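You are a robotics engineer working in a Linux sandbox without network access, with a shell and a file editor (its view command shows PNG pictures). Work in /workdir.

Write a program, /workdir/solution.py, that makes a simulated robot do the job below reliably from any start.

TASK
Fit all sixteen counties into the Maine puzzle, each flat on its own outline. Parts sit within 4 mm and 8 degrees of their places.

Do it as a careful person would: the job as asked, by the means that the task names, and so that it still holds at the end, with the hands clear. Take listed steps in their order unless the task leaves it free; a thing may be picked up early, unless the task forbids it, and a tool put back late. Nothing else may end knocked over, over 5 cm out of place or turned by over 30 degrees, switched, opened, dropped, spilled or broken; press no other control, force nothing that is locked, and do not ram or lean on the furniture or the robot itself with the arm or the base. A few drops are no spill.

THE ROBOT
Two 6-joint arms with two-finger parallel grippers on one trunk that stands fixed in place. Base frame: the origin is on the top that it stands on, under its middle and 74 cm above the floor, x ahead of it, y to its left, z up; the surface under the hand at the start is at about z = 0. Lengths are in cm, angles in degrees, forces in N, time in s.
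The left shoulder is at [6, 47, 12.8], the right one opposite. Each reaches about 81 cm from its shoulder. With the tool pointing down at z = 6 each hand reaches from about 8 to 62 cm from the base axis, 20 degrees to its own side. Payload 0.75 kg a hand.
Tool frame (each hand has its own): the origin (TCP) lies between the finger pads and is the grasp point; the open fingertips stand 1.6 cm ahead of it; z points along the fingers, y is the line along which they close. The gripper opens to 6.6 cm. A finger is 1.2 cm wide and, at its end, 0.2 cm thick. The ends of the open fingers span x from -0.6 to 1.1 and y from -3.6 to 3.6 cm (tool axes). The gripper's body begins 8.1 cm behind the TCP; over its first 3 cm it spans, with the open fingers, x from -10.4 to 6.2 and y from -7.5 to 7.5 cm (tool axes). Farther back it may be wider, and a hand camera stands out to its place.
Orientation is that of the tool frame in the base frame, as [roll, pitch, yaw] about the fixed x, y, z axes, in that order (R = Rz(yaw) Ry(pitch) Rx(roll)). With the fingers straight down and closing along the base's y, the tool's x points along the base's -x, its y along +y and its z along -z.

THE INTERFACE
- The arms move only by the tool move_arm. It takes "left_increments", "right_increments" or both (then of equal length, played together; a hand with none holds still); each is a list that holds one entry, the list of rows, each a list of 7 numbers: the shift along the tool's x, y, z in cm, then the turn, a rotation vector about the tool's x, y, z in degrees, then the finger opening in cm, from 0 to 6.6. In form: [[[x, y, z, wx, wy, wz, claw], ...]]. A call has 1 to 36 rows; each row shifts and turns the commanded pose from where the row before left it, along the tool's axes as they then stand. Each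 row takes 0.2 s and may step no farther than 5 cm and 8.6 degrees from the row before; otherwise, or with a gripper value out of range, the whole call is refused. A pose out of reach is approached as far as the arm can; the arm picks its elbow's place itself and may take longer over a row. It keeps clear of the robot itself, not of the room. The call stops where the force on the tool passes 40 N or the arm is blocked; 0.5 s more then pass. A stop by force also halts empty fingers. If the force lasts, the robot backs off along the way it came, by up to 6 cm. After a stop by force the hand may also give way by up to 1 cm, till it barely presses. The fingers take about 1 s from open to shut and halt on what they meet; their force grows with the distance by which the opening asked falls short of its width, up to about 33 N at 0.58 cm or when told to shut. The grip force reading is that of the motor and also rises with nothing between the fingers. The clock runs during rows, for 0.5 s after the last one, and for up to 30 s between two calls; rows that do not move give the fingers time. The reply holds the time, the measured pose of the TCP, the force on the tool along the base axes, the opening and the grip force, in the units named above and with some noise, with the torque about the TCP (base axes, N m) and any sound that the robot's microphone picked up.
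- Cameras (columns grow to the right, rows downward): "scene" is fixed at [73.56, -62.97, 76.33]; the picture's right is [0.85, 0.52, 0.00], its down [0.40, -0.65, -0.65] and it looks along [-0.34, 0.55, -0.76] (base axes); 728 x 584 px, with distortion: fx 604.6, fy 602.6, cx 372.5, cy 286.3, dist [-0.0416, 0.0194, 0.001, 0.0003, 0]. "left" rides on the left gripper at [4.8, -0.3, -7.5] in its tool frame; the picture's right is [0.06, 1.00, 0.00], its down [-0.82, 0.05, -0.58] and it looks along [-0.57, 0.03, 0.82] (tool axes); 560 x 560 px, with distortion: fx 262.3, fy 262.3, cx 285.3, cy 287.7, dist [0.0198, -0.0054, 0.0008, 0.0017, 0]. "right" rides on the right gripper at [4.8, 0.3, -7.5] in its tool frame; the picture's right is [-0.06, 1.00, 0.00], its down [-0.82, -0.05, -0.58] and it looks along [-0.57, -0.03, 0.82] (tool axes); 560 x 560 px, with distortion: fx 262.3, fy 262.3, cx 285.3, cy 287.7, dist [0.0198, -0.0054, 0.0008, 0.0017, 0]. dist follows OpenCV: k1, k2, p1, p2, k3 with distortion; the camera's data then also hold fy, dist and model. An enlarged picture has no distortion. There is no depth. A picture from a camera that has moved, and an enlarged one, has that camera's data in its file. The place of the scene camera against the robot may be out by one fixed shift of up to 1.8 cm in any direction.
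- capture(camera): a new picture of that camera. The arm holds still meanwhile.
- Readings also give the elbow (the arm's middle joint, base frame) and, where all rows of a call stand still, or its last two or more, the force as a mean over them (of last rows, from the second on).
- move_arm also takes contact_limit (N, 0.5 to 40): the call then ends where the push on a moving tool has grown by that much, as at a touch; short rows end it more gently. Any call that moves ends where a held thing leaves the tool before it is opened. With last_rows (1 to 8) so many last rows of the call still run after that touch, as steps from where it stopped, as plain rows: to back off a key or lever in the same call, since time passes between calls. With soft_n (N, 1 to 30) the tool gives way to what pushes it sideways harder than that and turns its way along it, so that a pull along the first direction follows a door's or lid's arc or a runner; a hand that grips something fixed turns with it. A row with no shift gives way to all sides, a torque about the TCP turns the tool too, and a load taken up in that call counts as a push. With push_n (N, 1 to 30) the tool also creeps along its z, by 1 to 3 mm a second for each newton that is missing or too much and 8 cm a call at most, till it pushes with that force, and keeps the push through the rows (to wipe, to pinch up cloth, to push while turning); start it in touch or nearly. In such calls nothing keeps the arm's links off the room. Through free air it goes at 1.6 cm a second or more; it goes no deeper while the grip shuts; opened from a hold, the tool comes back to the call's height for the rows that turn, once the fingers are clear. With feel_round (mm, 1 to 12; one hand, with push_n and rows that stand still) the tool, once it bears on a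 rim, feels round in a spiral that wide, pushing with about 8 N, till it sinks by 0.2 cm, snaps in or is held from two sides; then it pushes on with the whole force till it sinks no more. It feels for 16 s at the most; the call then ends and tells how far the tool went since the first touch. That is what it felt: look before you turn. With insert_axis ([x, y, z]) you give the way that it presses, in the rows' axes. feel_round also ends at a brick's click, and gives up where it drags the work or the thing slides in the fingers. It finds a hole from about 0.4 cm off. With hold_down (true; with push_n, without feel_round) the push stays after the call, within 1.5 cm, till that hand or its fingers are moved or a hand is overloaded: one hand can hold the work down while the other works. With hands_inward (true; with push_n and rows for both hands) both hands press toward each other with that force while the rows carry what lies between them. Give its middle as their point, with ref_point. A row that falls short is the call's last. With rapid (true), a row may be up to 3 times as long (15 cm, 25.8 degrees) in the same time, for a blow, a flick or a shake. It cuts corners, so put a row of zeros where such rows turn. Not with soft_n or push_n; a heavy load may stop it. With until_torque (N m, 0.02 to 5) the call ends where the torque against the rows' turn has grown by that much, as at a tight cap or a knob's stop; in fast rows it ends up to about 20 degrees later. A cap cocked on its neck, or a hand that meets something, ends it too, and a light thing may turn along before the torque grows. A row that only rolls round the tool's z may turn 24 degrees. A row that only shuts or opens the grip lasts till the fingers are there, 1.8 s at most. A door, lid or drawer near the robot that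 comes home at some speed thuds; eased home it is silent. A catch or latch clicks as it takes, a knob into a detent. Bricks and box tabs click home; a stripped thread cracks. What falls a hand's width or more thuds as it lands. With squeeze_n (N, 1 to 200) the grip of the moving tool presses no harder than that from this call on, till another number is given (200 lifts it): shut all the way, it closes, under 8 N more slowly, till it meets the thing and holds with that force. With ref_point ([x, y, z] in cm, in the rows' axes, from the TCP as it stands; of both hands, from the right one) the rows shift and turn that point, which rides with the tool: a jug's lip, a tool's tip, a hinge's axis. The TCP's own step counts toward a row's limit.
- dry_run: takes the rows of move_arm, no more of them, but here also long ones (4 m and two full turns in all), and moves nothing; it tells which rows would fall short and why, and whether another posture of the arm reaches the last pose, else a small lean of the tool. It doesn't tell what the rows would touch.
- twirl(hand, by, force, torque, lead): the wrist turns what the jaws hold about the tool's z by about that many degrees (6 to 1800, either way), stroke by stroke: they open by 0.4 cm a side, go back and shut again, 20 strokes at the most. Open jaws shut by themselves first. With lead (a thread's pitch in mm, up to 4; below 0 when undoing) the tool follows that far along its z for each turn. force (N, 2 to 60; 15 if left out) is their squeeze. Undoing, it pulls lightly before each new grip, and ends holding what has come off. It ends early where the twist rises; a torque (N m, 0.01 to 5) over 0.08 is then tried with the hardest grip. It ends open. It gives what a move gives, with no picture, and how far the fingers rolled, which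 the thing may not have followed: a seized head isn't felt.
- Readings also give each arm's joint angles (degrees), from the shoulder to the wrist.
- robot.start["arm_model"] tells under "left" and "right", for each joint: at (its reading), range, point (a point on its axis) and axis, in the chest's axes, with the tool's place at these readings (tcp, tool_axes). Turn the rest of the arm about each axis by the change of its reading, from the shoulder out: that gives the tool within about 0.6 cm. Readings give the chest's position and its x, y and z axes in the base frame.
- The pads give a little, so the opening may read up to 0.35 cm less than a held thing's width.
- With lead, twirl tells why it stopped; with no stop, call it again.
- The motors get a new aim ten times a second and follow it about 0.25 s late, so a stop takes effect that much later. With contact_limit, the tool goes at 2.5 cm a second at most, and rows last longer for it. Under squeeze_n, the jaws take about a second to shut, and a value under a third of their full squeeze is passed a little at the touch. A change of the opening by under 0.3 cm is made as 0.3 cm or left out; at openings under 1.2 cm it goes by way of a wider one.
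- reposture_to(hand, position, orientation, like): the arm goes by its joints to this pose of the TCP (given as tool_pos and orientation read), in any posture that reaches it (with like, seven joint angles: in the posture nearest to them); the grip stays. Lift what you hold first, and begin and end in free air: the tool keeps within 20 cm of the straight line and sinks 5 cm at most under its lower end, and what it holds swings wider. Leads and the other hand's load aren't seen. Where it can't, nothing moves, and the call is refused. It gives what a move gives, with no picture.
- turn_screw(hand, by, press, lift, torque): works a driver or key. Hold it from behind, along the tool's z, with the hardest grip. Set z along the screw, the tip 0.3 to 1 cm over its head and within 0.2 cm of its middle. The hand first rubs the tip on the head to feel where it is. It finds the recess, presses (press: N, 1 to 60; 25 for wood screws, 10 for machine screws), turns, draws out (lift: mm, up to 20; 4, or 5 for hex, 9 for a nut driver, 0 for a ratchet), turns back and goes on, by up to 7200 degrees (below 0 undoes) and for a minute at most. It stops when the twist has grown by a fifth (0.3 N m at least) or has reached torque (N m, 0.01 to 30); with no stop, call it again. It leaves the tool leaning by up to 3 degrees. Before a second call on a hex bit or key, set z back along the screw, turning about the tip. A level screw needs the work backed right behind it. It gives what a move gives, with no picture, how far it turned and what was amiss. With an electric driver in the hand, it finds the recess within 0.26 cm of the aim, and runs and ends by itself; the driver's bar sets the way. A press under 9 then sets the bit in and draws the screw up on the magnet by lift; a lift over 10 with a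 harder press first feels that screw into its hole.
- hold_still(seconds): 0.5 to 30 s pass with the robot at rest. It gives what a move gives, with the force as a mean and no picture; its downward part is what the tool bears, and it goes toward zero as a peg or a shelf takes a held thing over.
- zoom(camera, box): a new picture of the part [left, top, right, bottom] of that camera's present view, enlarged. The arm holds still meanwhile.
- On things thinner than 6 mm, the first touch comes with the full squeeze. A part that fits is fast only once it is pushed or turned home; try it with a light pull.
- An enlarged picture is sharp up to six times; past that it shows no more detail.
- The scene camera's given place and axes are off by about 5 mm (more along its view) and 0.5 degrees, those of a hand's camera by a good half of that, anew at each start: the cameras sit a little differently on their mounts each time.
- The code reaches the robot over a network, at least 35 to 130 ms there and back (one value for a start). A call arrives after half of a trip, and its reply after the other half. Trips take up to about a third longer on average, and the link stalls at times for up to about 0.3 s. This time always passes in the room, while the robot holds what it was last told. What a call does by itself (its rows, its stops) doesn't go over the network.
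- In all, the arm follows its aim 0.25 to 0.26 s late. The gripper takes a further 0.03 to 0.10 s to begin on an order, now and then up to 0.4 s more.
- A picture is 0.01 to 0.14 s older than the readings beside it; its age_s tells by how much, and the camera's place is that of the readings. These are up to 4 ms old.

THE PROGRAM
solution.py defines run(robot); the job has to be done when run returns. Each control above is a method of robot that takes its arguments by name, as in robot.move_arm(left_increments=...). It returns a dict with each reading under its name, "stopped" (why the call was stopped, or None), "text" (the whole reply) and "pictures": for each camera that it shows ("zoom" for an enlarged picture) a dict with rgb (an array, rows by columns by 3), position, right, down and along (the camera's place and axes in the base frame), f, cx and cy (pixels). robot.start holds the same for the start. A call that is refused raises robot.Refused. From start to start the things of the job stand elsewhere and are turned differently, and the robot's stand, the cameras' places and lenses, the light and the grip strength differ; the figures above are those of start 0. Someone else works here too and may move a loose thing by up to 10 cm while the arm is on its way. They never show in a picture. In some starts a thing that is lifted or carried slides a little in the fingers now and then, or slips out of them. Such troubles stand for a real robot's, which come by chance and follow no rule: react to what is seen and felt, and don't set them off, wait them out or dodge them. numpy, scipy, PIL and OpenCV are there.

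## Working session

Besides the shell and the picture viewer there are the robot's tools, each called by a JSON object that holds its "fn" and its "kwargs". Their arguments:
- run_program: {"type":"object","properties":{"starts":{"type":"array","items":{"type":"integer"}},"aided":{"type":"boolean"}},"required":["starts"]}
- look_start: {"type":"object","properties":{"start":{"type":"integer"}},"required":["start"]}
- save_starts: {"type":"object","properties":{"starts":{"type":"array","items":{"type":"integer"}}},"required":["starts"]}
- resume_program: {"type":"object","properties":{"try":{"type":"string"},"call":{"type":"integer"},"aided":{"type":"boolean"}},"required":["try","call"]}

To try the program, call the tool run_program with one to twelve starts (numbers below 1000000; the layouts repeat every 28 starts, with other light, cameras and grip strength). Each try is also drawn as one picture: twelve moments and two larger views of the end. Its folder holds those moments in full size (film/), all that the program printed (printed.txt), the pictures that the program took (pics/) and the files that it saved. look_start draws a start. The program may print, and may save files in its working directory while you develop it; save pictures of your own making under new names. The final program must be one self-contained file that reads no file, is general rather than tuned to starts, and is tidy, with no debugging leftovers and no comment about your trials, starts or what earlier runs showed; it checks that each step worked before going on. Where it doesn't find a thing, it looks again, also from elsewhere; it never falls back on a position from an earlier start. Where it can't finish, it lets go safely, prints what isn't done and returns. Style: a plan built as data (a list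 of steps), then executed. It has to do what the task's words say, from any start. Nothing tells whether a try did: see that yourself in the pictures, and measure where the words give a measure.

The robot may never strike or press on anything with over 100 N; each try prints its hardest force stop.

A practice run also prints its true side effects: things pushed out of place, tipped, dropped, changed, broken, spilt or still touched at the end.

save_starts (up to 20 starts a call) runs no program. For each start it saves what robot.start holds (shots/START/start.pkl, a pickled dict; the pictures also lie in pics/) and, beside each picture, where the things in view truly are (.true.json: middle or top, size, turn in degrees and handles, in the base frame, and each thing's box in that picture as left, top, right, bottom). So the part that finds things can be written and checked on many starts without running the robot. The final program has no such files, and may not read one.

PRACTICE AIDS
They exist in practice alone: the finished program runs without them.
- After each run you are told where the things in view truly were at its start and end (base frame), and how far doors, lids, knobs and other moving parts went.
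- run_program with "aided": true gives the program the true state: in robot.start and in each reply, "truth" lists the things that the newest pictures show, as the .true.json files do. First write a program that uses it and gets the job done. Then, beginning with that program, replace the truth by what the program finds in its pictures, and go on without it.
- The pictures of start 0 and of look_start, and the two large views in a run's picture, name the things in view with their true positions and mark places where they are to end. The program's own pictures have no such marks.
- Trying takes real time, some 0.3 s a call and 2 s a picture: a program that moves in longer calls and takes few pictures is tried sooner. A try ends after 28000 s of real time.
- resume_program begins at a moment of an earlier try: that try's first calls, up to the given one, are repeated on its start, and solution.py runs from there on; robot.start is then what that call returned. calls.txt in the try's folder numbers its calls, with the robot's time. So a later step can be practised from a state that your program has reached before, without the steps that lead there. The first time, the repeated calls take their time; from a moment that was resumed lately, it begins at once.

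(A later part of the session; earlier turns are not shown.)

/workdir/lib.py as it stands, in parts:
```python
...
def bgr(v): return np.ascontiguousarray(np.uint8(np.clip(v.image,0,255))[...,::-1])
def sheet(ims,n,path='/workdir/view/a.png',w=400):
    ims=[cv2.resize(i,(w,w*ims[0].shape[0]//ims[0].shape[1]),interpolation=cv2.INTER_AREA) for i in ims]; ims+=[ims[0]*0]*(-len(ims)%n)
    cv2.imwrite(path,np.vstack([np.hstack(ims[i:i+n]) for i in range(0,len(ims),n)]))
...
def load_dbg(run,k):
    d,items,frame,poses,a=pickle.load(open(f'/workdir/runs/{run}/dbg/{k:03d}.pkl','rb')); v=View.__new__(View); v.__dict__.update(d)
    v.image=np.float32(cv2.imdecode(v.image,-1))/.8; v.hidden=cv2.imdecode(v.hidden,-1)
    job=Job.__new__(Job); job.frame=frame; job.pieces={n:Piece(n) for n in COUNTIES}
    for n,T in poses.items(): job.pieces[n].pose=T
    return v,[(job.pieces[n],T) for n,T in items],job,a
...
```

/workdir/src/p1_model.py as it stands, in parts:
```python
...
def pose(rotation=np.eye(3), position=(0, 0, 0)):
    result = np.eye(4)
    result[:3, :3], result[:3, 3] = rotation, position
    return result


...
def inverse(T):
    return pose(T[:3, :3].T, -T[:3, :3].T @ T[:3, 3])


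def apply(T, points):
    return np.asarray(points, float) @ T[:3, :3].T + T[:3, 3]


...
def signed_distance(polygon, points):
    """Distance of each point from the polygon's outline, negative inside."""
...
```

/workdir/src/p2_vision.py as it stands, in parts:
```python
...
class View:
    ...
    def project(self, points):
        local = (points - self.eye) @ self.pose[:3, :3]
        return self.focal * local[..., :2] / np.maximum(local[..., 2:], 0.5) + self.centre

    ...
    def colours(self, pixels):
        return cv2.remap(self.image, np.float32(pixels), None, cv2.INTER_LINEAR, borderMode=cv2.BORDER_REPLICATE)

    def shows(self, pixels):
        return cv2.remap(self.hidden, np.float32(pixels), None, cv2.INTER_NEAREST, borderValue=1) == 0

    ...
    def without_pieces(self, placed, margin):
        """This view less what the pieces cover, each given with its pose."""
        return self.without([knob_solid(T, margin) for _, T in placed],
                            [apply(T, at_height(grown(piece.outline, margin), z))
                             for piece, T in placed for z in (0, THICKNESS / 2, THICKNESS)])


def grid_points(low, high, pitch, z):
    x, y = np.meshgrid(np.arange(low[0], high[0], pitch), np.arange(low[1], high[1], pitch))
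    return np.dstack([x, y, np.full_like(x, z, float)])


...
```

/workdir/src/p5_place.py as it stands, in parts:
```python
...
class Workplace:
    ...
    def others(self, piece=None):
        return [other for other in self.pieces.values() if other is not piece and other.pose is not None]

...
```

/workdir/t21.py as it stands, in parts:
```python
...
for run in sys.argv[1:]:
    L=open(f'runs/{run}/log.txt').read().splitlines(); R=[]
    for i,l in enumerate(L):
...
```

{"fn": "run_program", "kwargs": {"starts": [26,1000,1001,1002,1003,1004,1005,1006,1007,1008]}}

```text
start 26: the program ran to its end; ended at 1517 s after 1137 calls; force stops 0; side effects: none; picture: runs/022_start26/film.png
truly, at the start (base frame, cm): puzzle frame middle [39.8, 1.4, 1.3], turned 90.0 degrees; aroostook piece middle [48.1, -27.6, 1.9], turned 76.0 degrees; somerset piece middle [41.7, 42.3, 1.9], turned 11.0 degrees; piscataquis piece middle [27.4, -20.0, 1.9], turned -16.0 degrees; penobscot piece middle [38.8, 21.1, 1.9], turned -88.0 degrees; washington piece middle [25.9, -33.1, 1.9], turned -78.0 degrees; oxford piece middle [27.1, 24.7, 1.9], turned 172.0 degrees; franklin piece middle [35.4, -40.7, 1.9], turned -171.0 degrees; hancock piece middle [27.3, 36.9, 1.9], turned -134.0 degrees; kennebec piece middle [52.9, -35.5, 1.9], turned 56.0 degrees; waldo piece middle [14.6, 34.9, 1.3], turned -177.0 degrees; cumberland piece middle [36.1, -17.6, 1.9], turned -4.0 degrees; york piece middle [56.1, 33.2, 1.9], turned -128.0 degrees; androscoggin piece middle [49.1, -15.6, 1.9], turned 160.0 degrees; lincoln piece middle [47.4, 28.5, 1.9], turned 176.0 degrees; sagadahoc piece middle [35.2, -31.0, 1.9], turned 95.0 degrees
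truly, at the end (base frame, cm): puzzle frame middle [39.8, 1.4, 1.3], turned 90.0 degrees; aroostook piece middle [31.2, 1.8, 2.6], turned 90.0 degrees; somerset piece middle [37.1, -3.3, 2.6], turned 90.0 degrees; piscataquis piece middle [35.9, 0.2, 2.6], turned 91.0 degrees; penobscot piece middle [44.1, 21.8, 1.9], turned -88.0 degrees; washington piece middle [41.0, 8.9, 2.6], turned 90.0 degrees; oxford piece middle [44.6, -7.6, 2.6], turned 90.0 degrees; franklin piece middle [41.1, -5.6, 2.6], turned 90.0 degrees; hancock piece middle [43.2, 5.2, 2.6], turned 91.0 degrees; kennebec piece middle [45.7, -2.1, 2.6], turned 90.0 degrees; waldo piece middle [14.6, 34.9, 1.3], turned -177.0 degrees; cumberland piece middle [50.3, -5.4, 2.6], turned 90.0 degrees; york piece middle [56.1, 33.2, 1.9], turned -128.0 degrees; androscoggin piece middle [47.0, -4.8, 2.6], turned 91.0 degrees; lincoln piece middle [48.6, 0.1, 2.6], turned 90.0 degrees; sagadahoc piece middle [49.7, -2.3, 2.6], turned 90.0 degrees
fit York: York is gone
fit York: York is gone
fit York: York is gone
fit York: York is gone
fit Penobscot: Penobscot is gone
fit Penobscot: Penobscot is gone
fit Penobscot: Penobscot is gone
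fit Penobscot: Penobscot is gone
fit Waldo: Waldo is gone
fit Waldo: Waldo is gone
fit Waldo: Waldo is gone
fit Waldo: Waldo is gone
fit Knox: Knox is gone
fit Knox: Knox is gone
fit Knox: Knox is gone
fit Knox: Knox is gone
fit Lincoln: Lincoln is gone
fit Lincoln: Lincoln is gone
fit York: York is gone
fit York: York is gone
fit York: York is gone
fit York: York is gone
fit Penobscot: Penobscot is gone
fit Penobscot: Piscataquis is gone
fit Penobscot: Penobscot is gone
fit Penobscot: Penobscot is gone
fit Piscataquis: Piscataquis is gone
fit Piscataquis: Piscataquis is gone
fit Piscataquis: Piscataquis is gone
fit Piscataquis: Piscataquis is gone
fit Waldo: Waldo is gone
fit Waldo: Waldo is gone
fit Waldo: Waldo is gone
fit Waldo: Waldo is gone
fit Knox: Knox is gone
fit Knox: Knox is not where it should be
fit Knox: Knox is gone
fit York: York is gone
fit York: York is gone
fit York: York is gone
fit York: York is gone
fit Penobscot: Penobscot is gone
fit Penobscot: Penobscot is gone
fit Penobscot: Penobscot is gone
fit Penobscot: Penobscot is gone
fit Piscataquis: Piscataquis is gone
fit Piscataquis: Piscataquis is gone
fit Piscataquis: Piscataquis is gone
fit Piscataquis: Piscataquis is gone
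fit Waldo: Waldo is gone
fit Waldo: Waldo is gone
fit Waldo: Waldo is gone
fit Waldo: Waldo is gone
Not in place: York, Penobscot, Piscataquis, Waldo

start 1000: the program ran to its end; ended at 816 s after 695 calls; force stops 0; side effects: none; picture: runs/022_start1000/film.png
truly, at the start (base frame, cm): puzzle frame middle [49.8, -3.7, 1.3], turned 91.0 degrees; aroostook piece middle [58.7, -32.5, 1.9], turned 77.0 degrees; somerset piece middle [52.9, 33.7, 1.9], turned 63.0 degrees; piscataquis piece middle [36.9, -25.3, 1.9], turned 99.0 degrees; penobscot piece middle [50.9, 17.3, 1.9], turned 115.0 degrees; washington piece middle [41.4, -37.4, 1.9], turned 126.0 degrees; oxford piece middle [41.7, 25.5, 1.9], turned 94.0 degrees; franklin piece middle [54.3, -45.3, 1.9], turned 117.0 degrees; hancock piece middle [38.6, 31.6, 1.9], turned 90.0 degrees; kennebec piece middle [62.2, -44.8, 1.9], turned -100.0 degrees; waldo piece middle [34.8, 14.9, 1.9], turned 2.0 degrees; cumberland piece middle [53.7, -21.4, 1.9], turned 93.0 degrees; york piece middle [64.3, 29.4, 1.9], turned 155.0 degrees; androscoggin piece middle [59.8, -19.7, 1.9], turned 75.0 degrees; lincoln piece middle [63.7, 20.5, 1.9], turned 169.0 degrees; sagadahoc piece middle [44.2, -45.3, 1.9], turned 100.0 degrees
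truly, at the end (base frame, cm): puzzle frame middle [49.8, -3.6, 1.3], turned 91.0 degrees; aroostook piece middle [41.1, -3.4, 2.6], turned 91.0 degrees; somerset piece middle [47.1, -8.4, 2.6], turned 91.0 degrees; piscataquis piece middle [45.9, -4.9, 2.6], turned 92.0 degrees; penobscot piece middle [47.7, -1.4, 2.6], turned 92.0 degrees; washington piece middle [50.9, 3.9, 2.6], turned 91.0 degrees; oxford piece middle [55.0, -12.6, 2.6], turned 91.0 degrees; franklin piece middle [51.3, -10.7, 2.6], turned 91.0 degrees; hancock piece middle [53.2, 0.3, 2.6], turned 91.0 degrees; kennebec piece middle [55.7, -7.0, 2.6], turned 91.0 degrees; waldo piece middle [54.5, -3.4, 2.6], turned 92.0 degrees; cumberland piece middle [60.4, -10.3, 2.6], turned 91.0 degrees; york piece middle [62.7, -11.9, 2.6], turned 91.0 degrees; androscoggin piece middle [57.1, -9.8, 2.6], turned 91.0 degrees; lincoln piece middle [58.7, -4.7, 2.6], turned 91.0 degrees; sagadahoc piece middle [59.8, -7.4, 2.6], turned 91.0 degrees
All sixteen counties are in place.

start 1001: the program ran to its end; ended at 1279 s after 976 calls; force stops 0; side effects: none; picture: runs/022_start1001/film.png
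truly, at the start (base frame, cm): puzzle frame middle [48.9, 6.4, 1.3], turned 91.0 degrees; aroostook piece middle [57.5, -22.5, 1.9], turned 77.0 degrees; somerset piece middle [52.4, 43.7, 1.9], turned 63.0 degrees; piscataquis piece middle [42.7, -10.3, 1.9], turned -86.0 degrees; penobscot piece middle [50.3, 27.4, 1.9], turned 114.0 degrees; washington piece middle [32.6, -27.1, 1.9], turned 4.0 degrees; oxford piece middle [41.1, 35.7, 1.9], turned 93.0 degrees; franklin piece middle [52.0, -33.6, 1.9], turned 65.0 degrees; hancock piece middle [38.0, 41.8, 1.9], turned 89.0 degrees; kennebec piece middle [62.6, -33.1, 1.9], turned -93.0 degrees; waldo piece middle [29.9, 43.2, 1.6], turned 20.0 degrees; cumberland piece middle [53.1, -10.0, 1.9], turned 58.0 degrees; york piece middle [59.4, 34.6, 1.9], turned 54.0 degrees; androscoggin piece middle [62.0, -11.9, 1.9], turned 96.0 degrees; lincoln piece middle [65.4, 25.4, 1.9], turned -147.0 degrees; sagadahoc piece middle [39.4, -35.3, 1.9], turned -78.0 degrees
truly, at the end (base frame, cm): puzzle frame middle [48.9, 6.5, 1.3], turned 91.0 degrees; aroostook piece middle [40.3, 6.9, 2.6], turned 91.0 degrees; somerset piece middle [46.3, 1.8, 2.6], turned 90.0 degrees; piscataquis piece middle [45.0, 5.2, 2.6], turned 91.0 degrees; penobscot piece middle [46.9, 8.7, 2.6], turned 90.0 degrees; washington piece middle [50.2, 14.1, 2.6], turned 91.0 degrees; oxford piece middle [54.0, -2.4, 2.6], turned 91.0 degrees; franklin piece middle [50.4, -0.5, 2.6], turned 90.0 degrees; hancock piece middle [52.4, 10.5, 2.6], turned 91.0 degrees; kennebec piece middle [54.8, 2.9, 2.6], turned 90.0 degrees; waldo piece middle [53.6, 6.6, 2.6], turned 90.0 degrees; cumberland piece middle [59.5, -0.1, 2.6], turned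 90.0 degrees; york piece middle [61.8, -1.8, 2.6], turned 91.0 degrees; androscoggin piece middle [56.3, 0.4, 2.6], turned 90.0 degrees; lincoln piece middle [57.8, 5.4, 2.6], turned 91.0 degrees; sagadahoc piece middle [59.0, 2.7, 2.6], turned 91.0 degrees
fit Washington: Washington is gone
fit Lincoln: no hand can take Lincoln where it lies
fit Lincoln: no hand can take Lincoln where it lies
fit Lincoln: no hand can take Lincoln where it lies
fit Lincoln: no hand can take Lincoln where it lies
fit Lincoln: Knox is not where it should be
fit Knox: Knox is gone
fit Knox: Knox is gone
fit Knox: Knox is not where it should be
Not in place: Knox

start 1002: the program ran to its end; ended at 829 s after 694 calls; force stops 0; side effects: none; picture: runs/022_start1002/film.png
truly, at the start (base frame, cm): puzzle frame middle [46.7, 7.9, 1.3], turned 92.0 degrees; aroostook piece middle [55.8, -20.9, 1.9], turned 78.0 degrees; somerset piece middle [48.4, 49.0, 1.9], turned -172.0 degrees; piscataquis piece middle [18.3, -28.2, 1.3], turned -26.0 degrees; penobscot piece middle [47.7, 28.9, 1.9], turned 115.0 degrees; washington piece middle [37.8, -20.4, 1.9], turned -2.0 degrees; oxford piece middle [38.4, 37.1, 1.9], turned 94.0 degrees; franklin piece middle [50.5, -32.0, 1.9], turned 66.0 degrees; hancock piece middle [27.0, 39.6, 1.6], turned -1.0 degrees; kennebec piece middle [60.8, -28.6, 1.9], turned 57.0 degrees; waldo piece middle [35.7, 43.9, 1.9], turned -127.0 degrees; cumberland piece middle [50.8, -9.7, 1.9], turned 94.0 degrees; york piece middle [60.5, 31.9, 1.9], turned -160.0 degrees; androscoggin piece middle [62.6, -7.9, 1.9], turned -51.0 degrees; lincoln piece middle [62.4, 42.5, 1.9], turned 8.0 degrees; sagadahoc piece middle [37.0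, -31.8, 1.9], turned 112.0 degrees
truly, at the end (base frame, cm): puzzle frame middle [46.7, 8.0, 1.3], turned 92.0 degrees; aroostook piece middle [38.1, 8.2, 2.6], turned 92.0 degrees; somerset piece middle [44.1, 3.2, 2.6], turned 91.0 degrees; piscataquis piece middle [42.8, 6.6, 2.6], turned 92.0 degrees; penobscot piece middle [44.6, 10.1, 2.6], turned 92.0 degrees; washington piece middle [47.8, 15.5, 2.6], turned 92.0 degrees; oxford piece middle [51.9, -1.0, 2.6], turned 92.0 degrees; franklin piece middle [48.3, 1.0, 2.6], turned 91.0 degrees; hancock piece middle [50.1, 11.9, 2.6], turned 92.0 degrees; kennebec piece middle [52.7, 4.6, 2.6], turned 92.0 degrees; waldo piece middle [51.4, 8.2, 2.6], turned 92.0 degrees; cumberland piece middle [57.4, 1.5, 2.6], turned 92.0 degrees; york piece middle [59.7, -0.2, 2.6], turned 91.0 degrees; androscoggin piece middle [54.1, 1.9, 2.6], turned 92.0 degrees; lincoln piece middle [55.5, 7.0, 2.6], turned 92.0 degrees; sagadahoc piece middle [56.7, 4.4, 2.6], turned 90.0 degrees
fit Washington: Washington lies otherwise than it did
All sixteen counties are in place.

start 1003: the program ran to its end; ended at 196 s after 112 calls; force stops 0; side effects: none; picture: runs/022_start1003/film.png
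truly, at the start (base frame, cm): puzzle frame middle [43.4, 2.5, 1.3], turned 92.0 degrees; aroostook piece middle [52.8, -26.2, 1.9], turned 78.0 degrees; somerset piece middle [48.7, 35.8, 1.9], turned 5.0 degrees; piscataquis piece middle [38.0, -18.3, 1.9], turned -45.0 degrees; penobscot piece middle [43.7, 21.1, 1.9], turned 92.0 degrees; washington piece middle [30.0, -31.7, 1.9], turned 23.0 degrees; oxford piece middle [23.5, 27.7, 1.7], turned -140.0 degrees; franklin piece middle [47.6, -37.4, 1.9], turned 66.0 degrees; hancock piece middle [31.6, 37.6, 1.9], turned 91.0 degrees; kennebec piece middle [61.2, -38.2, 1.9], turned -5.0 degrees; waldo piece middle [31.8, 29.2, 1.9], turned -119.0 degrees; cumberland piece middle [47.7, -15.1, 1.9], turned 94.0 degrees; york piece middle [57.6, 35.5, 1.9], turned 43.0 degrees; androscoggin piece middle [56.8, -14.7, 1.9], turned -155.0 degrees; lincoln piece middle [58.2, 20.5, 1.9], turned -163.0 degrees; sagadahoc piece middle [38.6, -39.2, 1.9], turned 101.0 degrees
truly, at the end (base frame, cm): puzzle frame middle [43.4, 2.5, 1.3], turned 92.0 degrees; aroostook piece middle [52.8, -26.2, 1.9], turned 78.0 degrees; somerset piece middle [48.7, 35.8, 1.9], turned 5.0 degrees; piscataquis piece middle [38.0, -18.3, 1.9], turned -45.0 degrees; penobscot piece middle [43.7, 21.1, 1.9], turned 92.0 degrees; washington piece middle [30.0, -31.7, 1.9], turned 23.0 degrees; oxford piece middle [23.5, 27.7, 1.7], turned -140.0 degrees; franklin piece middle [47.6, -37.4, 1.9], turned 66.0 degrees; hancock piece middle [31.6, 37.6, 1.9], turned 91.0 degrees; kennebec piece middle [61.2, -38.2, 1.9], turned -5.0 degrees; waldo piece middle [31.8, 29.2, 1.9], turned -119.0 degrees; cumberland piece middle [47.7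, -15.1, 1.9], turned 94.0 degrees; york piece middle [57.6, 35.5, 1.9], turned 43.0 degrees; androscoggin piece middle [56.8, -14.7, 1.9], turned -155.0 degrees; lincoln piece middle [58.2, 20.5, 1.9], turned -163.0 degrees; sagadahoc piece middle [38.6, -39.2, 1.9], turned 101.0 degrees
Stopped: the step calibrate does not work.
Not in place: York, Oxford, Cumberland, Aroostook, Washington, Hancock, Penobscot, Piscataquis, Somerset, Waldo, Knox, Lincoln, Sagadahoc, Androscoggin, Kennebec, Franklin

start 1004: the program ran to its end; ended at 722 s after 646 calls; force stops 0; side effects: none; picture: runs/022_start1004/film.png
truly, at the start (base frame, cm): puzzle frame middle [33.7, 2.2, 1.3], turned 89.0 degrees; aroostook piece middle [41.5, -27.0, 1.9], turned 75.0 degrees; somerset piece middle [38.3, 44.5, 1.9], turned 5.0 degrees; piscataquis piece middle [27.0, -23.5, 1.9], turned 168.0 degrees; penobscot piece middle [35.6, 23.1, 1.9], turned 113.0 degrees; washington piece middle [9.1, -25.8, 1.3], turned -33.0 degrees; oxford piece middle [14.6, 27.5, 1.6], turned -152.0 degrees; franklin piece middle [35.7, -37.9, 1.9], turned 63.0 degrees; hancock piece middle [23.4, 34.8, 1.9], turned 158.0 degrees; kennebec piece middle [45.6, -39.5, 1.9], turned -11.0 degrees; waldo piece middle [23.2, 19.1, 1.9], turned 105.0 degrees; cumberland piece middle [37.0, -15.6, 1.9], turned 91.0 degrees; york piece middle [50.9, 28.7, 1.9], turned -48.0 degrees; androscoggin piece middle [44.6, -15.3, 1.9], turned 121.0 degrees; lincoln piece middle [37.6, 34.1, 1.9], turned -48.0 degrees; sagadahoc piece middle [21.2, -37.9, 1.9], turned -59.0 degrees
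truly, at the end (base frame, cm): puzzle frame middle [33.7, 2.2, 1.3], turned 89.0 degrees; aroostook piece middle [25.1, 2.8, 2.6], turned 89.0 degrees; somerset piece middle [30.9, -2.4, 2.6], turned 90.0 degrees; piscataquis piece middle [29.7, 1.1, 2.6], turned 90.0 degrees; penobscot piece middle [31.7, 4.5, 2.6], turned 90.0 degrees; washington piece middle [35.1, 9.7, 2.6], turned 89.0 degrees; oxford piece middle [38.4, -6.9, 2.6], turned 89.0 degrees; franklin piece middle [34.9, -4.8, 2.6], turned 89.0 degrees; hancock piece middle [37.3, 5.9, 2.6], turned 89.0 degrees; kennebec piece middle [39.4, -1.5, 2.6], turned 89.0 degrees; waldo piece middle [38.6, 2.2, 2.6], turned 89.0 degrees; cumberland piece middle [44.1, -4.9, 2.6], turned 89.0 degrees; york piece middle [46.3, -6.5, 2.6], turned 89.0 degrees; androscoggin piece middle [40.7, -4.2, 2.6], turned 90.0 degrees; lincoln piece middle [42.5, 0.8, 2.6], turned 89.0 degrees; sagadahoc piece middle [43.5, -1.9, 2.6], turned 90.0 degrees
All sixteen counties are in place.

start 1005: the program ran to its end; ended at 1868 s after 1281 calls; force stops 0; side effects: none; picture: runs/022_start1005/film.png
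truly, at the start (base frame, cm): puzzle frame middle [50.1, 2.2, 1.3], turned 90.0 degrees; aroostook piece middle [58.5, -26.8, 1.9], turned 76.0 degrees; somerset piece middle [50.2, 45.4, 1.9], turned -13.0 degrees; piscataquis piece middle [41.1, -18.0, 1.9], turned -54.0 degrees; penobscot piece middle [51.7, 23.1, 1.9], turned 114.0 degrees; washington piece middle [41.1, -31.4, 1.9], turned 125.0 degrees; oxford piece middle [36.8, 32.7, 1.9], turned -167.0 degrees; franklin piece middle [52.9, -37.8, 1.9], turned 64.0 degrees; hancock piece middle [24.4, 27.7, 1.3], turned 2.0 degrees; kennebec piece middle [65.7, -37.9, 1.9], turned -159.0 degrees; waldo piece middle [19.7, 38.1, 1.3], turned 110.0 degrees; cumberland piece middle [53.7, -15.6, 1.9], turned 92.0 degrees; york piece middle [64.2, 35.9, 1.9], turned 145.0 degrees; androscoggin piece middle [65.4, -15.5, 1.9], turned 32.0 degrees; lincoln piece middle [65.6, 22.1, 1.9], turned 140.0 degrees; sagadahoc piece middle [38.8, -39.1, 1.9], turned -89.0 degrees
truly, at the end (base frame, cm): puzzle frame middle [50.1, 2.2, 1.3], turned 90.0 degrees; aroostook piece middle [41.5, 2.6, 2.6], turned 90.0 degrees; somerset piece middle [47.4, -2.4, 2.6], turned 90.0 degrees; piscataquis piece middle [46.2, 0.9, 2.6], turned 90.0 degrees; penobscot piece middle [51.7, 23.1, 1.9], turned 114.0 degrees; washington piece middle [26.5, -3.6, 1.3], turned 0.0 degrees; oxford piece middle [55.0, -6.8, 2.6], turned 90.0 degrees; franklin piece middle [51.5, -4.8, 2.6], turned 90.0 degrees; hancock piece middle [53.6, 5.9, 2.6], turned 91.0 degrees; kennebec piece middle [56.1, -1.4, 2.6], turned 90.0 degrees; waldo piece middle [41.1, 26.0, 1.9], turned -149.0 degrees; cumberland piece middle [60.7, -4.6, 2.6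], turned 90.0 degrees; york piece middle [64.2, 35.9, 1.9], turned 145.0 degrees; androscoggin piece middle [57.3, -4.0, 2.6], turned 90.0 degrees; lincoln piece middle [59.0, 1.0, 2.6], turned 90.0 degrees; sagadahoc piece middle [60.1, -1.6, 2.6], turned 90.0 degrees
fit York: York is gone
fit York: York is gone
fit York: York is gone
fit York: York is gone
fit Washington: Washington is gone
fit Washington: Washington is gone
fit Washington: Washington is gone
fit Washington: Washington is gone
fit Penobscot: Penobscot is gone
fit Penobscot: Penobscot is gone
fit Penobscot: Penobscot is gone
fit Penobscot: Penobscot is gone
fit Waldo: Waldo is gone
fit Waldo: Waldo is gone
fit Waldo: Waldo is gone
fit Waldo: Waldo is gone
fit York: York is gone
fit York: York is gone
fit York: York is gone
fit York: York is gone
fit Washington: Washington is gone
fit Washington: Washington is gone
fit Washington: Washington is gone
fit Washington: Washington is gone
fit Penobscot: Penobscot is gone
fit Penobscot: Penobscot is gone
fit Penobscot: Penobscot is gone
fit Penobscot: Penobscot is gone
fit Waldo: Waldo is gone
fit Waldo: Waldo is gone
fit York: York is gone
fit York: York is gone
fit York: York is gone
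fit York: York is gone
fit Washington: Washington is gone
fit Washington: Washington is gone
fit Washington: Washington is gone
fit Washington: Washington is gone
fit Penobscot: Penobscot is gone
fit Penobscot: Penobscot is gone
fit Penobscot: Penobscot is gone
fit Penobscot: Penobscot is gone
fit Waldo: Waldo is gone
fit Waldo: Waldo is gone
fit Waldo: Waldo is gone
fit Waldo: Waldo is gone
Not in place: York, Washington, Penobscot, Waldo

start 1006: the program ran to its end; ended at 864 s after 764 calls; force stops 0; side effects: none; picture: runs/022_start1006/film.png
truly, at the start (base frame, cm): puzzle frame middle [39.8, 1.4, 1.3], turned 90.0 degrees; aroostook piece middle [48.1, -27.6, 1.9], turned 76.0 degrees; somerset piece middle [41.7, 42.3, 1.9], turned 11.0 degrees; piscataquis piece middle [27.4, -20.0, 1.9], turned -16.0 degrees; penobscot piece middle [38.8, 21.1, 1.9], turned -88.0 degrees; washington piece middle [25.9, -33.1, 1.9], turned -78.0 degrees; oxford piece middle [27.1, 24.7, 1.9], turned 172.0 degrees; franklin piece middle [35.4, -40.7, 1.9], turned -171.0 degrees; hancock piece middle [27.3, 36.9, 1.9], turned -134.0 degrees; kennebec piece middle [52.9, -35.5, 1.9], turned 56.0 degrees; waldo piece middle [14.6, 34.9, 1.3], turned -177.0 degrees; cumberland piece middle [36.1, -17.6, 1.9], turned -4.0 degrees; york piece middle [56.1, 33.2, 1.9], turned -128.0 degrees; androscoggin piece middle [49.1, -15.6, 1.9], turned 160.0 degrees; lincoln piece middle [47.4, 28.5, 1.9], turned 176.0 degrees; sagadahoc piece middle [35.2, -31.0, 1.9], turned 95.0 degrees
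truly, at the end (base frame, cm): puzzle frame middle [42.8, 1.4, 1.3], turned 90.0 degrees; aroostook piece middle [34.2, 1.9, 2.6], turned 90.0 degrees; somerset piece middle [40.1, -3.2, 2.6], turned 90.0 degrees; piscataquis piece middle [38.9, 0.1, 2.6], turned 90.0 degrees; penobscot piece middle [40.9, 3.6, 2.6], turned 90.0 degrees; washington piece middle [44.1, 8.9, 2.6], turned 90.0 degrees; oxford piece middle [47.7, -7.7, 2.6], turned 90.0 degrees; franklin piece middle [44.1, -5.6, 2.6], turned 90.0 degrees; hancock piece middle [46.4, 5.1, 2.6], turned 90.0 degrees; kennebec piece middle [48.7, -2.1, 2.6], turned 90.0 degrees; waldo piece middle [47.6, 1.5, 2.6], turned 90.0 degrees; cumberland piece middle [53.3, -5.4, 2.6], turned 90.0 degrees; york piece middle [55.5, -7.1, 2.6], turned 90.0 degrees; androscoggin piece middle [50.1, -4.9, 2.6], turned 90.0 degrees; lincoln piece middle [51.6, 0.1, 2.6], turned 90.0 degrees; sagadahoc piece middle [52.8, -2.6, 2.6], turned 90.0 degrees
All sixteen counties are in place.

start 1007: the program ran to its end; ended at 915 s after 728 calls; force stops 0; side effects: none; picture: runs/022_start1007/film.png
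truly, at the start (base frame, cm): puzzle frame middle [49.5, 7.0, 1.3], turned 90.0 degrees; aroostook piece middle [57.8, -22.0, 1.9], turned 76.0 degrees; somerset piece middle [53.2, 46.4, 1.9], turned -17.0 degrees; piscataquis piece middle [30.8, -16.5, 1.8], turned 100.0 degrees; penobscot piece middle [51.1, 27.9, 1.9], turned 114.0 degrees; washington piece middle [40.4, -28.5, 1.9], turned 1.0 degrees; oxford piece middle [42.0, 36.4, 1.9], turned 93.0 degrees; franklin piece middle [52.0, -34.6, 1.9], turned -11.0 degrees; hancock piece middle [31.4, 44.4, 1.7], turned -176.0 degrees; kennebec piece middle [62.6, -29.9, 1.9], turned 55.0 degrees; waldo piece middle [29.0, 33.2, 1.3], turned 92.0 degrees; cumberland piece middle [62.5, -10.4, 1.9], turned 4.0 degrees; york piece middle [64.3, 32.9, 1.9], turned 83.0 degrees; androscoggin piece middle [46.4, -10.0, 1.9], turned 4.0 degrees; lincoln piece middle [62.0, 24.3, 1.9], turned 110.0 degrees; sagadahoc piece middle [66.2, -35.6, 1.9], turned 98.0 degrees
truly, at the end (base frame, cm): puzzle frame middle [49.5, 6.9, 1.3], turned 90.0 degrees; aroostook piece middle [40.9, 7.4, 2.6], turned 90.0 degrees; somerset piece middle [46.8, 2.3, 2.6], turned 90.0 degrees; piscataquis piece middle [45.6, 5.7, 2.6], turned 90.0 degrees; penobscot piece middle [47.5, 9.2, 2.6], turned 90.0 degrees; washington piece middle [50.9, 14.4, 2.6], turned 90.0 degrees; oxford piece middle [54.4, -2.1, 2.6], turned 90.0 degrees; franklin piece middle [50.9, -0.1, 2.6], turned 90.0 degrees; hancock piece middle [53.0, 10.7, 2.6], turned 90.0 degrees; kennebec piece middle [55.4, 3.4, 2.6], turned 90.0 degrees; waldo piece middle [54.3, 7.1, 2.6], turned 90.0 degrees; cumberland piece middle [60.1, 0.1, 2.6], turned 90.0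 degrees; york piece middle [62.3, -1.6, 2.6], turned 90.0 degrees; androscoggin piece middle [56.8, 0.7, 2.6], turned 89.0 degrees; lincoln piece middle [58.4, 5.6, 2.6], turned 90.0 degrees; sagadahoc piece middle [59.5, 3.1, 2.6], turned 90.0 degrees
fit Lincoln: no hand can take Lincoln where it lies
fit Lincoln: no hand can take Lincoln where it lies
fit Lincoln: no hand can take Lincoln where it lies
fit Lincoln: no hand can take Lincoln where it lies
All sixteen counties are in place.

start 1008: the program ran to its end; ended at 2487 s after 1626 calls; force stops 0; side effects: none; picture: runs/022_start1008/film.png
truly, at the start (base frame, cm): puzzle frame middle [43.4, 2.9, 1.3], turned 89.0 degrees; aroostook piece middle [51.1, -26.3, 1.9], turned 75.0 degrees; somerset piece middle [48.9, 43.9, 1.9], turned 161.0 degrees; piscataquis piece middle [35.5, -18.9, 1.9], turned 103.0 degrees; penobscot piece middle [46.6, 26.8, 1.9], turned 26.0 degrees; washington piece middle [33.6, -30.4, 1.9], turned 124.0 degrees; oxford piece middle [27.2, 35.8, 1.9], turned 178.0 degrees; franklin piece middle [45.2, -37.1, 1.9], turned 63.0 degrees; hancock piece middle [33.7, 38.7, 1.9], turned 87.0 degrees; kennebec piece middle [57.7, -40.2, 1.9], turned -172.0 degrees; waldo piece middle [32.9, 31.8, 1.9], turned 173.0 degrees; cumberland piece middle [46.6, -14.9, 1.9], turned 91.0 degrees; york piece middle [59.7, 24.6, 1.9], turned -41.0 degrees; androscoggin piece middle [54.2, -14.7, 1.9], turned 121.0 degrees; lincoln piece middle [60.1, 37.7, 1.9], turned -100.0 degrees; sagadahoc piece middle [36.0, -38.4, 1.9], turned 98.0 degrees
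truly, at the end (base frame, cm): puzzle frame middle [43.5, 3.0, 1.3], turned 89.0 degrees; aroostook piece middle [34.9, 3.7, 2.6], turned 89.0 degrees; somerset piece middle [40.7, -1.5, 2.6], turned 89.0 degrees; piscataquis piece middle [39.5, 1.9, 2.6], turned 89.0 degrees; penobscot piece middle [41.5, 5.3, 2.6], turned 89.0 degrees; washington piece middle [33.6, -30.4, 1.9], turned 124.0 degrees; oxford piece middle [48.3, -6.1, 2.6], turned 89.0 degrees; franklin piece middle [44.8, -4.0, 2.6], turned 89.0 degrees; hancock piece middle [47.1, 6.8, 2.6], turned 89.0 degrees; kennebec piece middle [57.7, -40.2, 1.9], turned -172.0 degrees; waldo piece middle [48.2, 3.1, 2.6], turned 89.0 degrees; cumberland piece middle [54.0, -4.0, 2.6], turned 89.0 degrees; york piece middle [56.1, -5.7, 2.6], turned 89.0 degrees; androscoggin piece middle [50.6, -3.3, 2.6], turned 90.0 degrees; lincoln piece middle [52.3, 1.7, 2.6], turned 89.0 degrees; sagadahoc piece middle [53.4, -1.0, 2.6], turned 89.0 degrees
fit Cumberland: Cumberland is gone
fit Lincoln: Lincoln is not where it should be
fit Lincoln: Lincoln lies otherwise than it did
Not in place: Washington, Kennebec
```

```bash
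cd /workdir; grep -E "calib" runs/022_start1003/log.txt | head -12 | cut -c1-120; for r in 26 1005 1008 1001; do echo == $r; grep -B3 "is gone" runs/022_start$r/log.txt | grep identify | awk '!s[$3 $4]++' | cut -c1-130; done; grep -E "identify (Washington|Kennebec)" runs/022_start1008/log.txt | head -12 | cut -c1-130; ls runs/022_start1003/pics | head -20
```

```text
[11] calib right 622 0.93 [-0.95 -2.9  0.79 -0.85 0.69 0.85] 
[14] calib right 442 0.72 [ 0.96 0.55 0.76 -0.37 0.25 -0.06] 
[17] calib right 186 0.48 [-2.3  1.96 0.25 -0.46 -0.22 -0.13] 
[21] calib right 172 0.39 [-2.84 -0.54 -0.05 -0.07 -1.22 -0.2 ] 
[24] calib right 165 0.31 [-0.51 -0.58 0.12 0.06 0.08 -0.11] 
[28] calib right 123 0.3 [-3.03 0.01 -0.31 -0.06 -0.5  0.07] 
[31] calib right 104 0.41 [-1.77 -2.21 -0.96 0.64 -0.31 -0.5 ] 
[34] calib right 164 0.39 [ 0.48 0.52 -0.61 -0.49 0.52 0.2 ] 
[37] calib right 243 0.4 [-1.59 -0.33 -0.39 0.08 -0.53 -0.27] 
[40] calib right 169 0.28 [ 1.37 -0.85 -1.82 0.47 0.88 -0.15] 
[43] calib right 180 0.47 [-2.3  1.95 0.24 -0.47 -0.22 -0.13] 
[47] calib right 177 0.4 [-2.84 -0.54 -0.07 -0.1 -1.21 -0.21] 
== 26
[82] identify York left None  <17>
[266] identify Penobscot left None  <91>
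[346] identify Waldo left None  <130>
[366] identify Knox left (5, 0.07, array([ 42.03, -14.77,   0.6 , -73.65,   0.12]))  <145>
[386] identify Lincoln left (58, 0.67, array([27.02, -7.83,  0.83, 86.46,  0.26]))  <160>
[704] identify Piscataquis left None  <285>
== 1005
[95] identify York left None  <21>
[250] identify Washington left None  <77>
[304] identify Penobscot left None  <103>
[437] identify Waldo left None  <154>
== 1008
[332] identify Cumberland right None  <184>
== 1001
[235] identify Washington right (45, 0.28, array([-33.95,  16.03,  -0.27, -90.07,   8.41]))  <67>
[884] identify Knox left (39, 0.57, array([ 1.28, -7.84,  1.53, -0.77,  3.18]))  <266>
[69] identify Washington scene (55, 0.3, array([  9.47, -24.15,  -0.19,  58.92,   9.89]))  <5>
[70] identify Washington scene (3, 0.02, array([ 35.19, -23.23,  -0.  ,  58.08,   0.48]))  <6>
[71] identify Washington scene (5, 0.03, array([ 45.27, -22.28,   0.01, -95.96,   0.37]))  <7>
[75] identify Kennebec scene (44, 0.44, array([  21.96,  -15.83,    0.56, -111.74,    4.43]))  <11>
[76] identify Kennebec scene (28, 0.3, array([-42.47, -15.35,   0.55, -63.64,  10.55]))  <12>
[90] identify Washington left (5, 0.03, array([  5.96, -23.47,  -0.01,  51.77,   0.36]))  <21>
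[90] identify Washington left (24, 0.14, array([  5.9 , -22.64,   0.73,  60.26,   4.09]))  <22>
[90] identify Washington left (7, 0.04, array([ 12.68, -22.36,   1.45,  46.82,   1.55]))  <23>
[97] identify Washington left (54, 0.31, array([-35.24, -24.98,  -0.02, 156.72,   4.68]))  <24>
[97] identify Washington left (56, 0.33, array([-34.13, -24.23,   0.66, 155.8 ,   3.4 ]))  <25>
[97] identify Washington left (52, 0.3, array([-32.88, -23.5 ,   1.48, 157.16,   4.48]))  <26>
[98] identify Washington left (36, 0.21, array([-16.24, -23.01,  -0.06, -94.42,   2.37]))  <27>
000_left.json
000_left.png
000_right.json
000_right.png
000_scene.json
000_scene.png
003_zoom.json
003_zoom.png
004_zoom.json
004_zoom.png
006_zoom.json
006_zoom.png
007_zoom.json
007_zoom.png
008_zoom.json
008_zoom.png
009_zoom.json
009_zoom.png
011_zoom.json
011_zoom.png
```

```bash
cd /workdir && cat > show2.py <<'EOF'
import sys,cv2,numpy as np,glob
n=int(sys.argv[1]); w=int(sys.argv[2]); ims=[]
for spec in sys.argv[3:]:
    run,i=spec.split(':'); 
    path=glob.glob(f'runs/{run.replace("s","_start")}/pics/{int(i[1:]):03d}_*.png')[0] if i[0]=='p' else f'runs/{run.replace("s","_start")}/dbg/{int(i):03d}.jpg'
    im=cv2.imread(path); h=im.shape[0]*w//im.shape[1]; im=cv2.resize(im,(w,h),interpolation=cv2.INTER_AREA); im=np.pad(im,((0,w-h),(0,0),(0,0))); cv2.putText(im,spec,(4,16),0,.5,(0,255,255),2); ims.append(im)
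ims+=[ims[0]*0]*(-len(ims)%n)
cv2.imwrite('view/a.png',np.vstack([np.hstack(ims[i:i+n]) for i in range(0,len(ims),n)]))
EOF
ls runs/022_start1003/pics | grep png | head -20 | tr '\n' ' '; python show2.py 4 330 022s26:17 022s26:91 022s26:130 022s26:145 022s1005:21 022s1005:77 022s1005:154 022s1008:184 022s1001:67 022s1001:266 022s1008:p4 022s1003:p11 022s1003:p14 022s1003:p17 022s1003:p21 022s1003:p4
```

```text
000_left.png 000_right.png 000_scene.png 003_zoom.png 004_zoom.png 006_zoom.png 007_zoom.png 008_zoom.png 009_zoom.png 011_zoom.png 012_zoom.png 015_zoom.png 016_zoom.png 018_zoom.png 020_zoom.png 024_zoom.png 025_zoom.png 028_zoom.png 029_zoom.png 033_zoom.png Traceback (most recent call last):
  File "/workdir/show2.py", line 5, in <module>
    path=glob.glob(f'runs/{run.replace("s","_start")}/pics/{int(i[1:]):03d}_*.png')[0] if i[0]=='p' else f'runs/{run.replace("s","_start")}/dbg/{int(i):03d}.jpg'
         ~~~~~~~~~~~~~~~~~~~~~~~~~~~~~~~~~~~~~~~~~~~~~~~~~~~~~~~~~~~~~~~~~~~~~~~~~~^^^
IndexError: list index out of range
```

View /workdir/view/a.png

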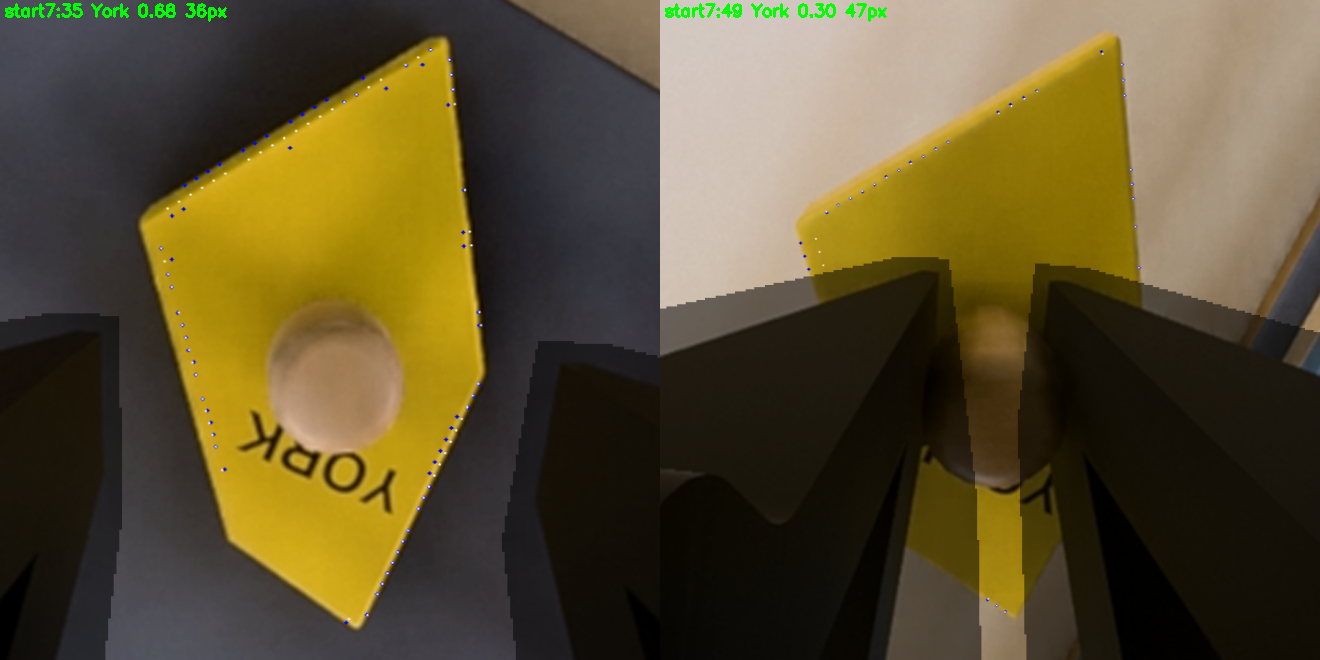

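```bash
cd /workdir && python show2.py 4 330 022s26:17 022s26:91 022s26:130 022s26:145 022s1005:21 022s1005:77 022s1005:154 022s1008:184 022s1001:67 022s1001:266 022s1008:p3 022s1003:p11 022s1003:p15 022s1003:p18 022s1003:p24 022s1003:p3
```

```text
(no output)
```

View /workdir/view/a.png

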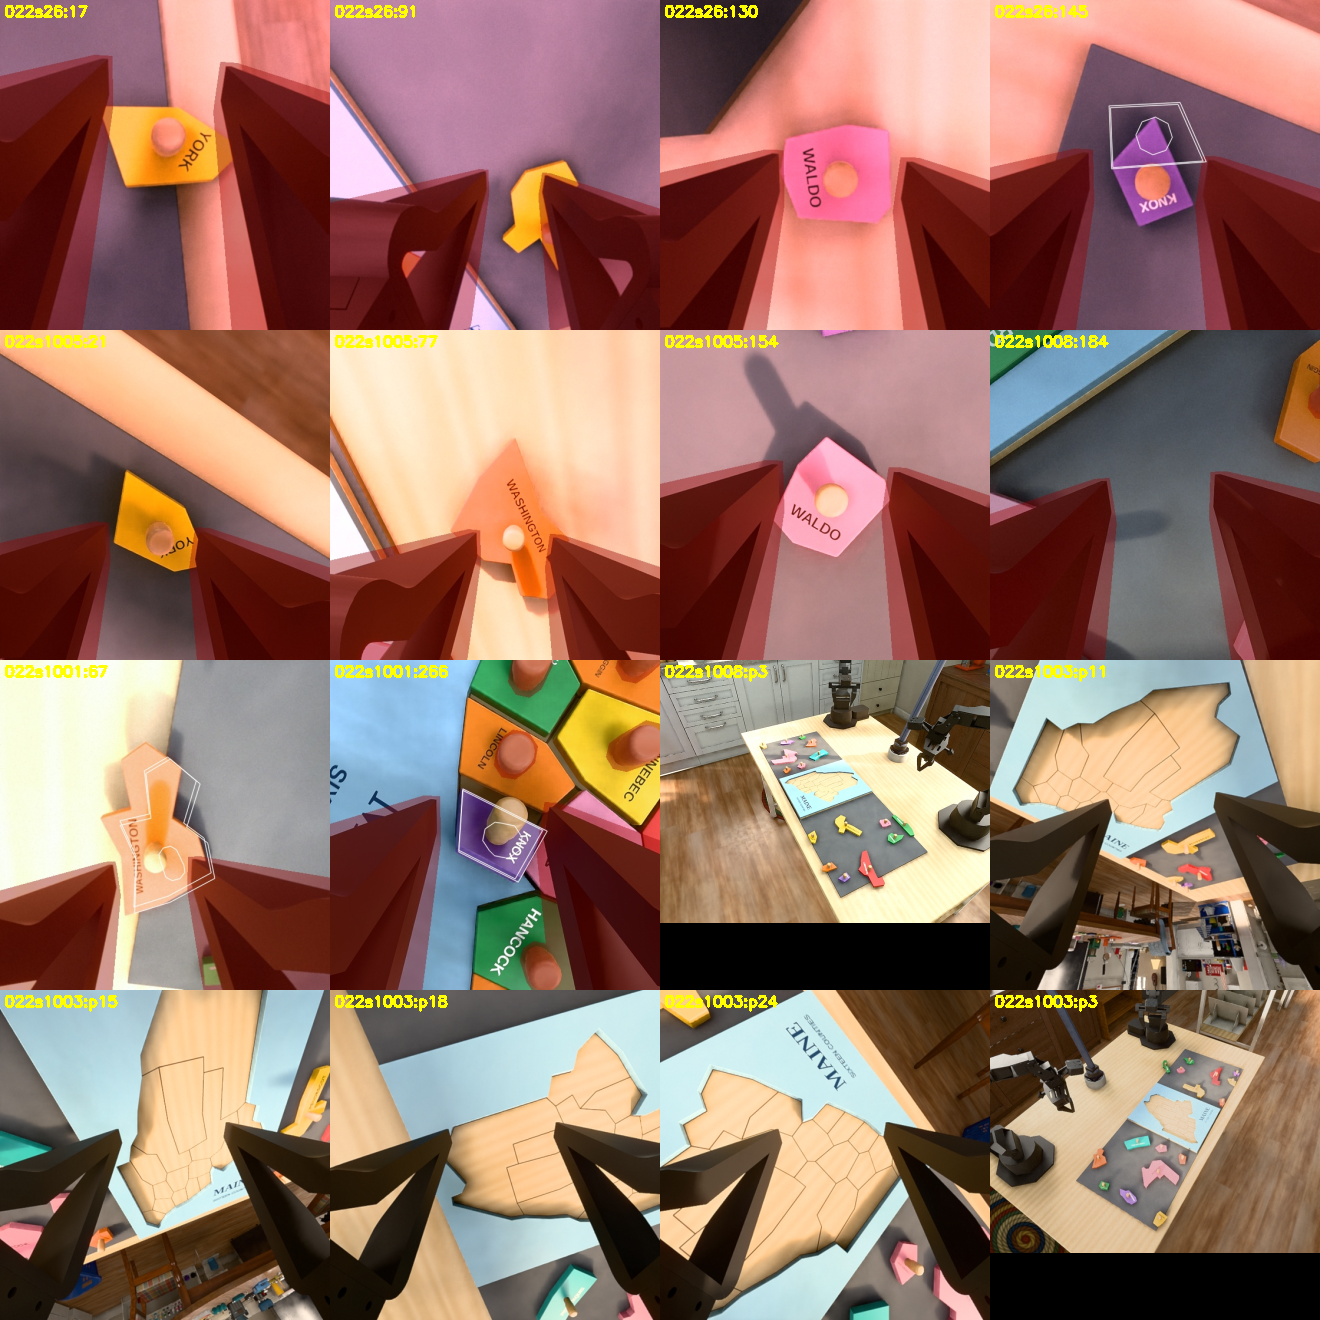

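```bash
cd /workdir && cat > t22.py <<'EOF'
from lib import *
import sys,re
for run in sys.argv[1:]:
    out={}
    for l in open(f'runs/{run}/log.txt'):
        m=re.match(r'\[\d+\] identify (\w+) (\w+) .*<(\d+)>',l)
        if not m: continue
        v,it,job,a=load_dbg(run,int(m[3]))
        v=v.without_pieces([(p,p.pose) for p in job.others()]+it,1.0)
        P=grid_points(-MAT_HALF+1,MAT_HALF-1,.5,MAT_TOP).reshape(-1,3); P=P[(signed_distance(FRAME,apply(inverse(job.frame),P))>2)&((P-v.eye)@v.pose[:3,2]>3)]
        if not len(P): continue
        px=v.project(P)[None]; c=v.colours(px)[v.shows(px)]
        if len(c)>40: c=np.median(c,0); out.setdefault(m[2],[]).append([np.log(c[0]/c[1]),np.log(c[2]/c[1]),c[1]])
    print(run[4:],' | '.join(f"{k[0]} R {np.percentile(np.array(x)[:,0],[5,50,95]).round(2)} B {np.percentile(np.array(x)[:,1],[5,50,95]).round(2)} G {np.percentile(np.array(x)[:,2],[5,95]).round()}" for k,x in sorted(out.items())).replace('  ',' '))
EOF
python t22.py 022_start{26,1000,1001,1002,1004,1005,1006,1007,1008} 021_start{7,12}; python show2.py 3 440 022s1008:p65 022s1008:5 022s1008:11 2>&1 | tail -1; ls runs/022_start1008/pics | grep png | sed -n '40,52p' | tr '\n' ' '; cat runs/022_start1008/pics/003_zoom.json | head -c 900
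```

```text
start26 l R [0.34 0.35 0.36] B [0.21 0.22 0.23] G [ 74. 135.] | r R [-0.03 -0.02 -0.02] B [0.02 0.03 0.04] G [ 91. 124.] | s R [-0.03 -0.02 -0.02] B [0.01 0.02 0.03] G [80. 86.]
start1000 l R [-0.07 -0.05 -0.04] B [0.08 0.09 0.1 ] G [ 83. 115.] | r R [-0.05 -0.04 -0.04] B [0.01 0.02 0.03] G [ 84. 106.] | s R [-0.04 -0.04 -0.03] B [0.  0.02 0.03] G [ 97. 106.]
start1001 l R [-0.07 -0.04 -0.01] B [0.05 0.07 0.1 ] G [ 67. 140.] | r R [-0.06 0.01 0.02] B [-0.01 0.01 0.06] G [109. 184.] | s R [-0.06 -0.04 0.01] B [-0.02 0.02 0.03] G [ 90. 105.]
start1002 l R [-0.05 -0.03 -0.02] B [0.12 0.13 0.17] G [ 53. 130.] | r R [-0.08 -0.04 -0.04] B [0.03 0.04 0.05] G [ 66. 119.] | s R [-0.04 -0.03 -0.03] B [0.02 0.02 0.03] G [102. 111.]
start1004 l R [-0.05 -0.04 -0.03] B [0.08 0.09 0.09] G [ 85. 115.] | r R [-0.04 -0.01 0. ] B [0.  0.01 0.02] G [ 86. 118.] | s R [-0.08 -0.05 -0.03] B [0.02 0.03 0.04] G [73. 96.]
start1005 l R [0.22 0.26 0.27] B [0.02 0.04 0.09] G [ 67. 158.] | r R [-0.09 -0.08 -0.03] B [0.01 0.09 0.1 ] G [ 74. 129.] | s R [-0.09 -0.06 -0.03] B [0.02 0.05 0.09] G [ 96. 153.]
start1006 l R [-0.06 -0.04 -0.03] B [0.06 0.06 0.1 ] G [ 79. 115.] | r R [-0.06 -0.04 -0.03] B [0.02 0.03 0.06] G [74. 96.] | s R [-0.04 -0.03 -0.02] B [0.02 0.03 0.04] G [102. 113.]
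start1007 l R [-0.07 -0.06 -0.05] B [0.15 0.16 0.19] G [ 60. 105.] | r R [-0.06 -0.04 -0.03] B [0.  0.03 0.03] G [ 71. 105.] | s R [-0.05 -0.05 -0.01] B [0.01 0.02 0.03] G [ 95. 104.]
start1008 l R [-0.04 0.01 0.05] B [0.01 0.06 0.09] G [ 87. 137.] | r R [-0.04 -0.02 0. ] B [0.01 0.03 0.03] G [ 97. 133.] | s R [-0.05 -0.04 0.05] B [-0.04 0.02 0.02] G [115. 173.]
start7 l R [-0.07 -0.05 -0.01] B [0.12 0.15 0.18] G [ 70. 134.] | r R [-0.05 -0.03 0.02] B [-0.02 0.02 0.04] G [ 83. 133.] | s R [-0.05 -0.04 -0.02] B [0.02 0.02 0.04] G [120. 131.]
start12 l R [-0.05 -0.05 -0.04] B [0.07 0.07 0.08] G [ 83. 128.] | r R [-0.01 0.  0.01] B [-0.01 0.  0.01] G [ 80. 124.] | s R [-0.05 -0.04 -0.03] B [0.01 0.02 0.03] G [102. 113.]
IndexError: list index out of range
074_zoom.png 075_zoom.png 078_zoom.png 079_zoom.png 080_zoom.png 081_zoom.png 082_zoom.png 083_zoom.png 084_zoom.png 085_zoom.png 086_zoom.png 087_zoom.png 088_zoom.png {"position": [77.96, 72.49, 71.73], "right": [-0.8781, 0.4785, 0.0], "down": [0.3295, 0.6046, -0.7252], "along": [-0.347, -0.6368, -0.6885], "f": 526.0, "cx": 371.8, "cy": 285.5, "age_s": 0.043}
```

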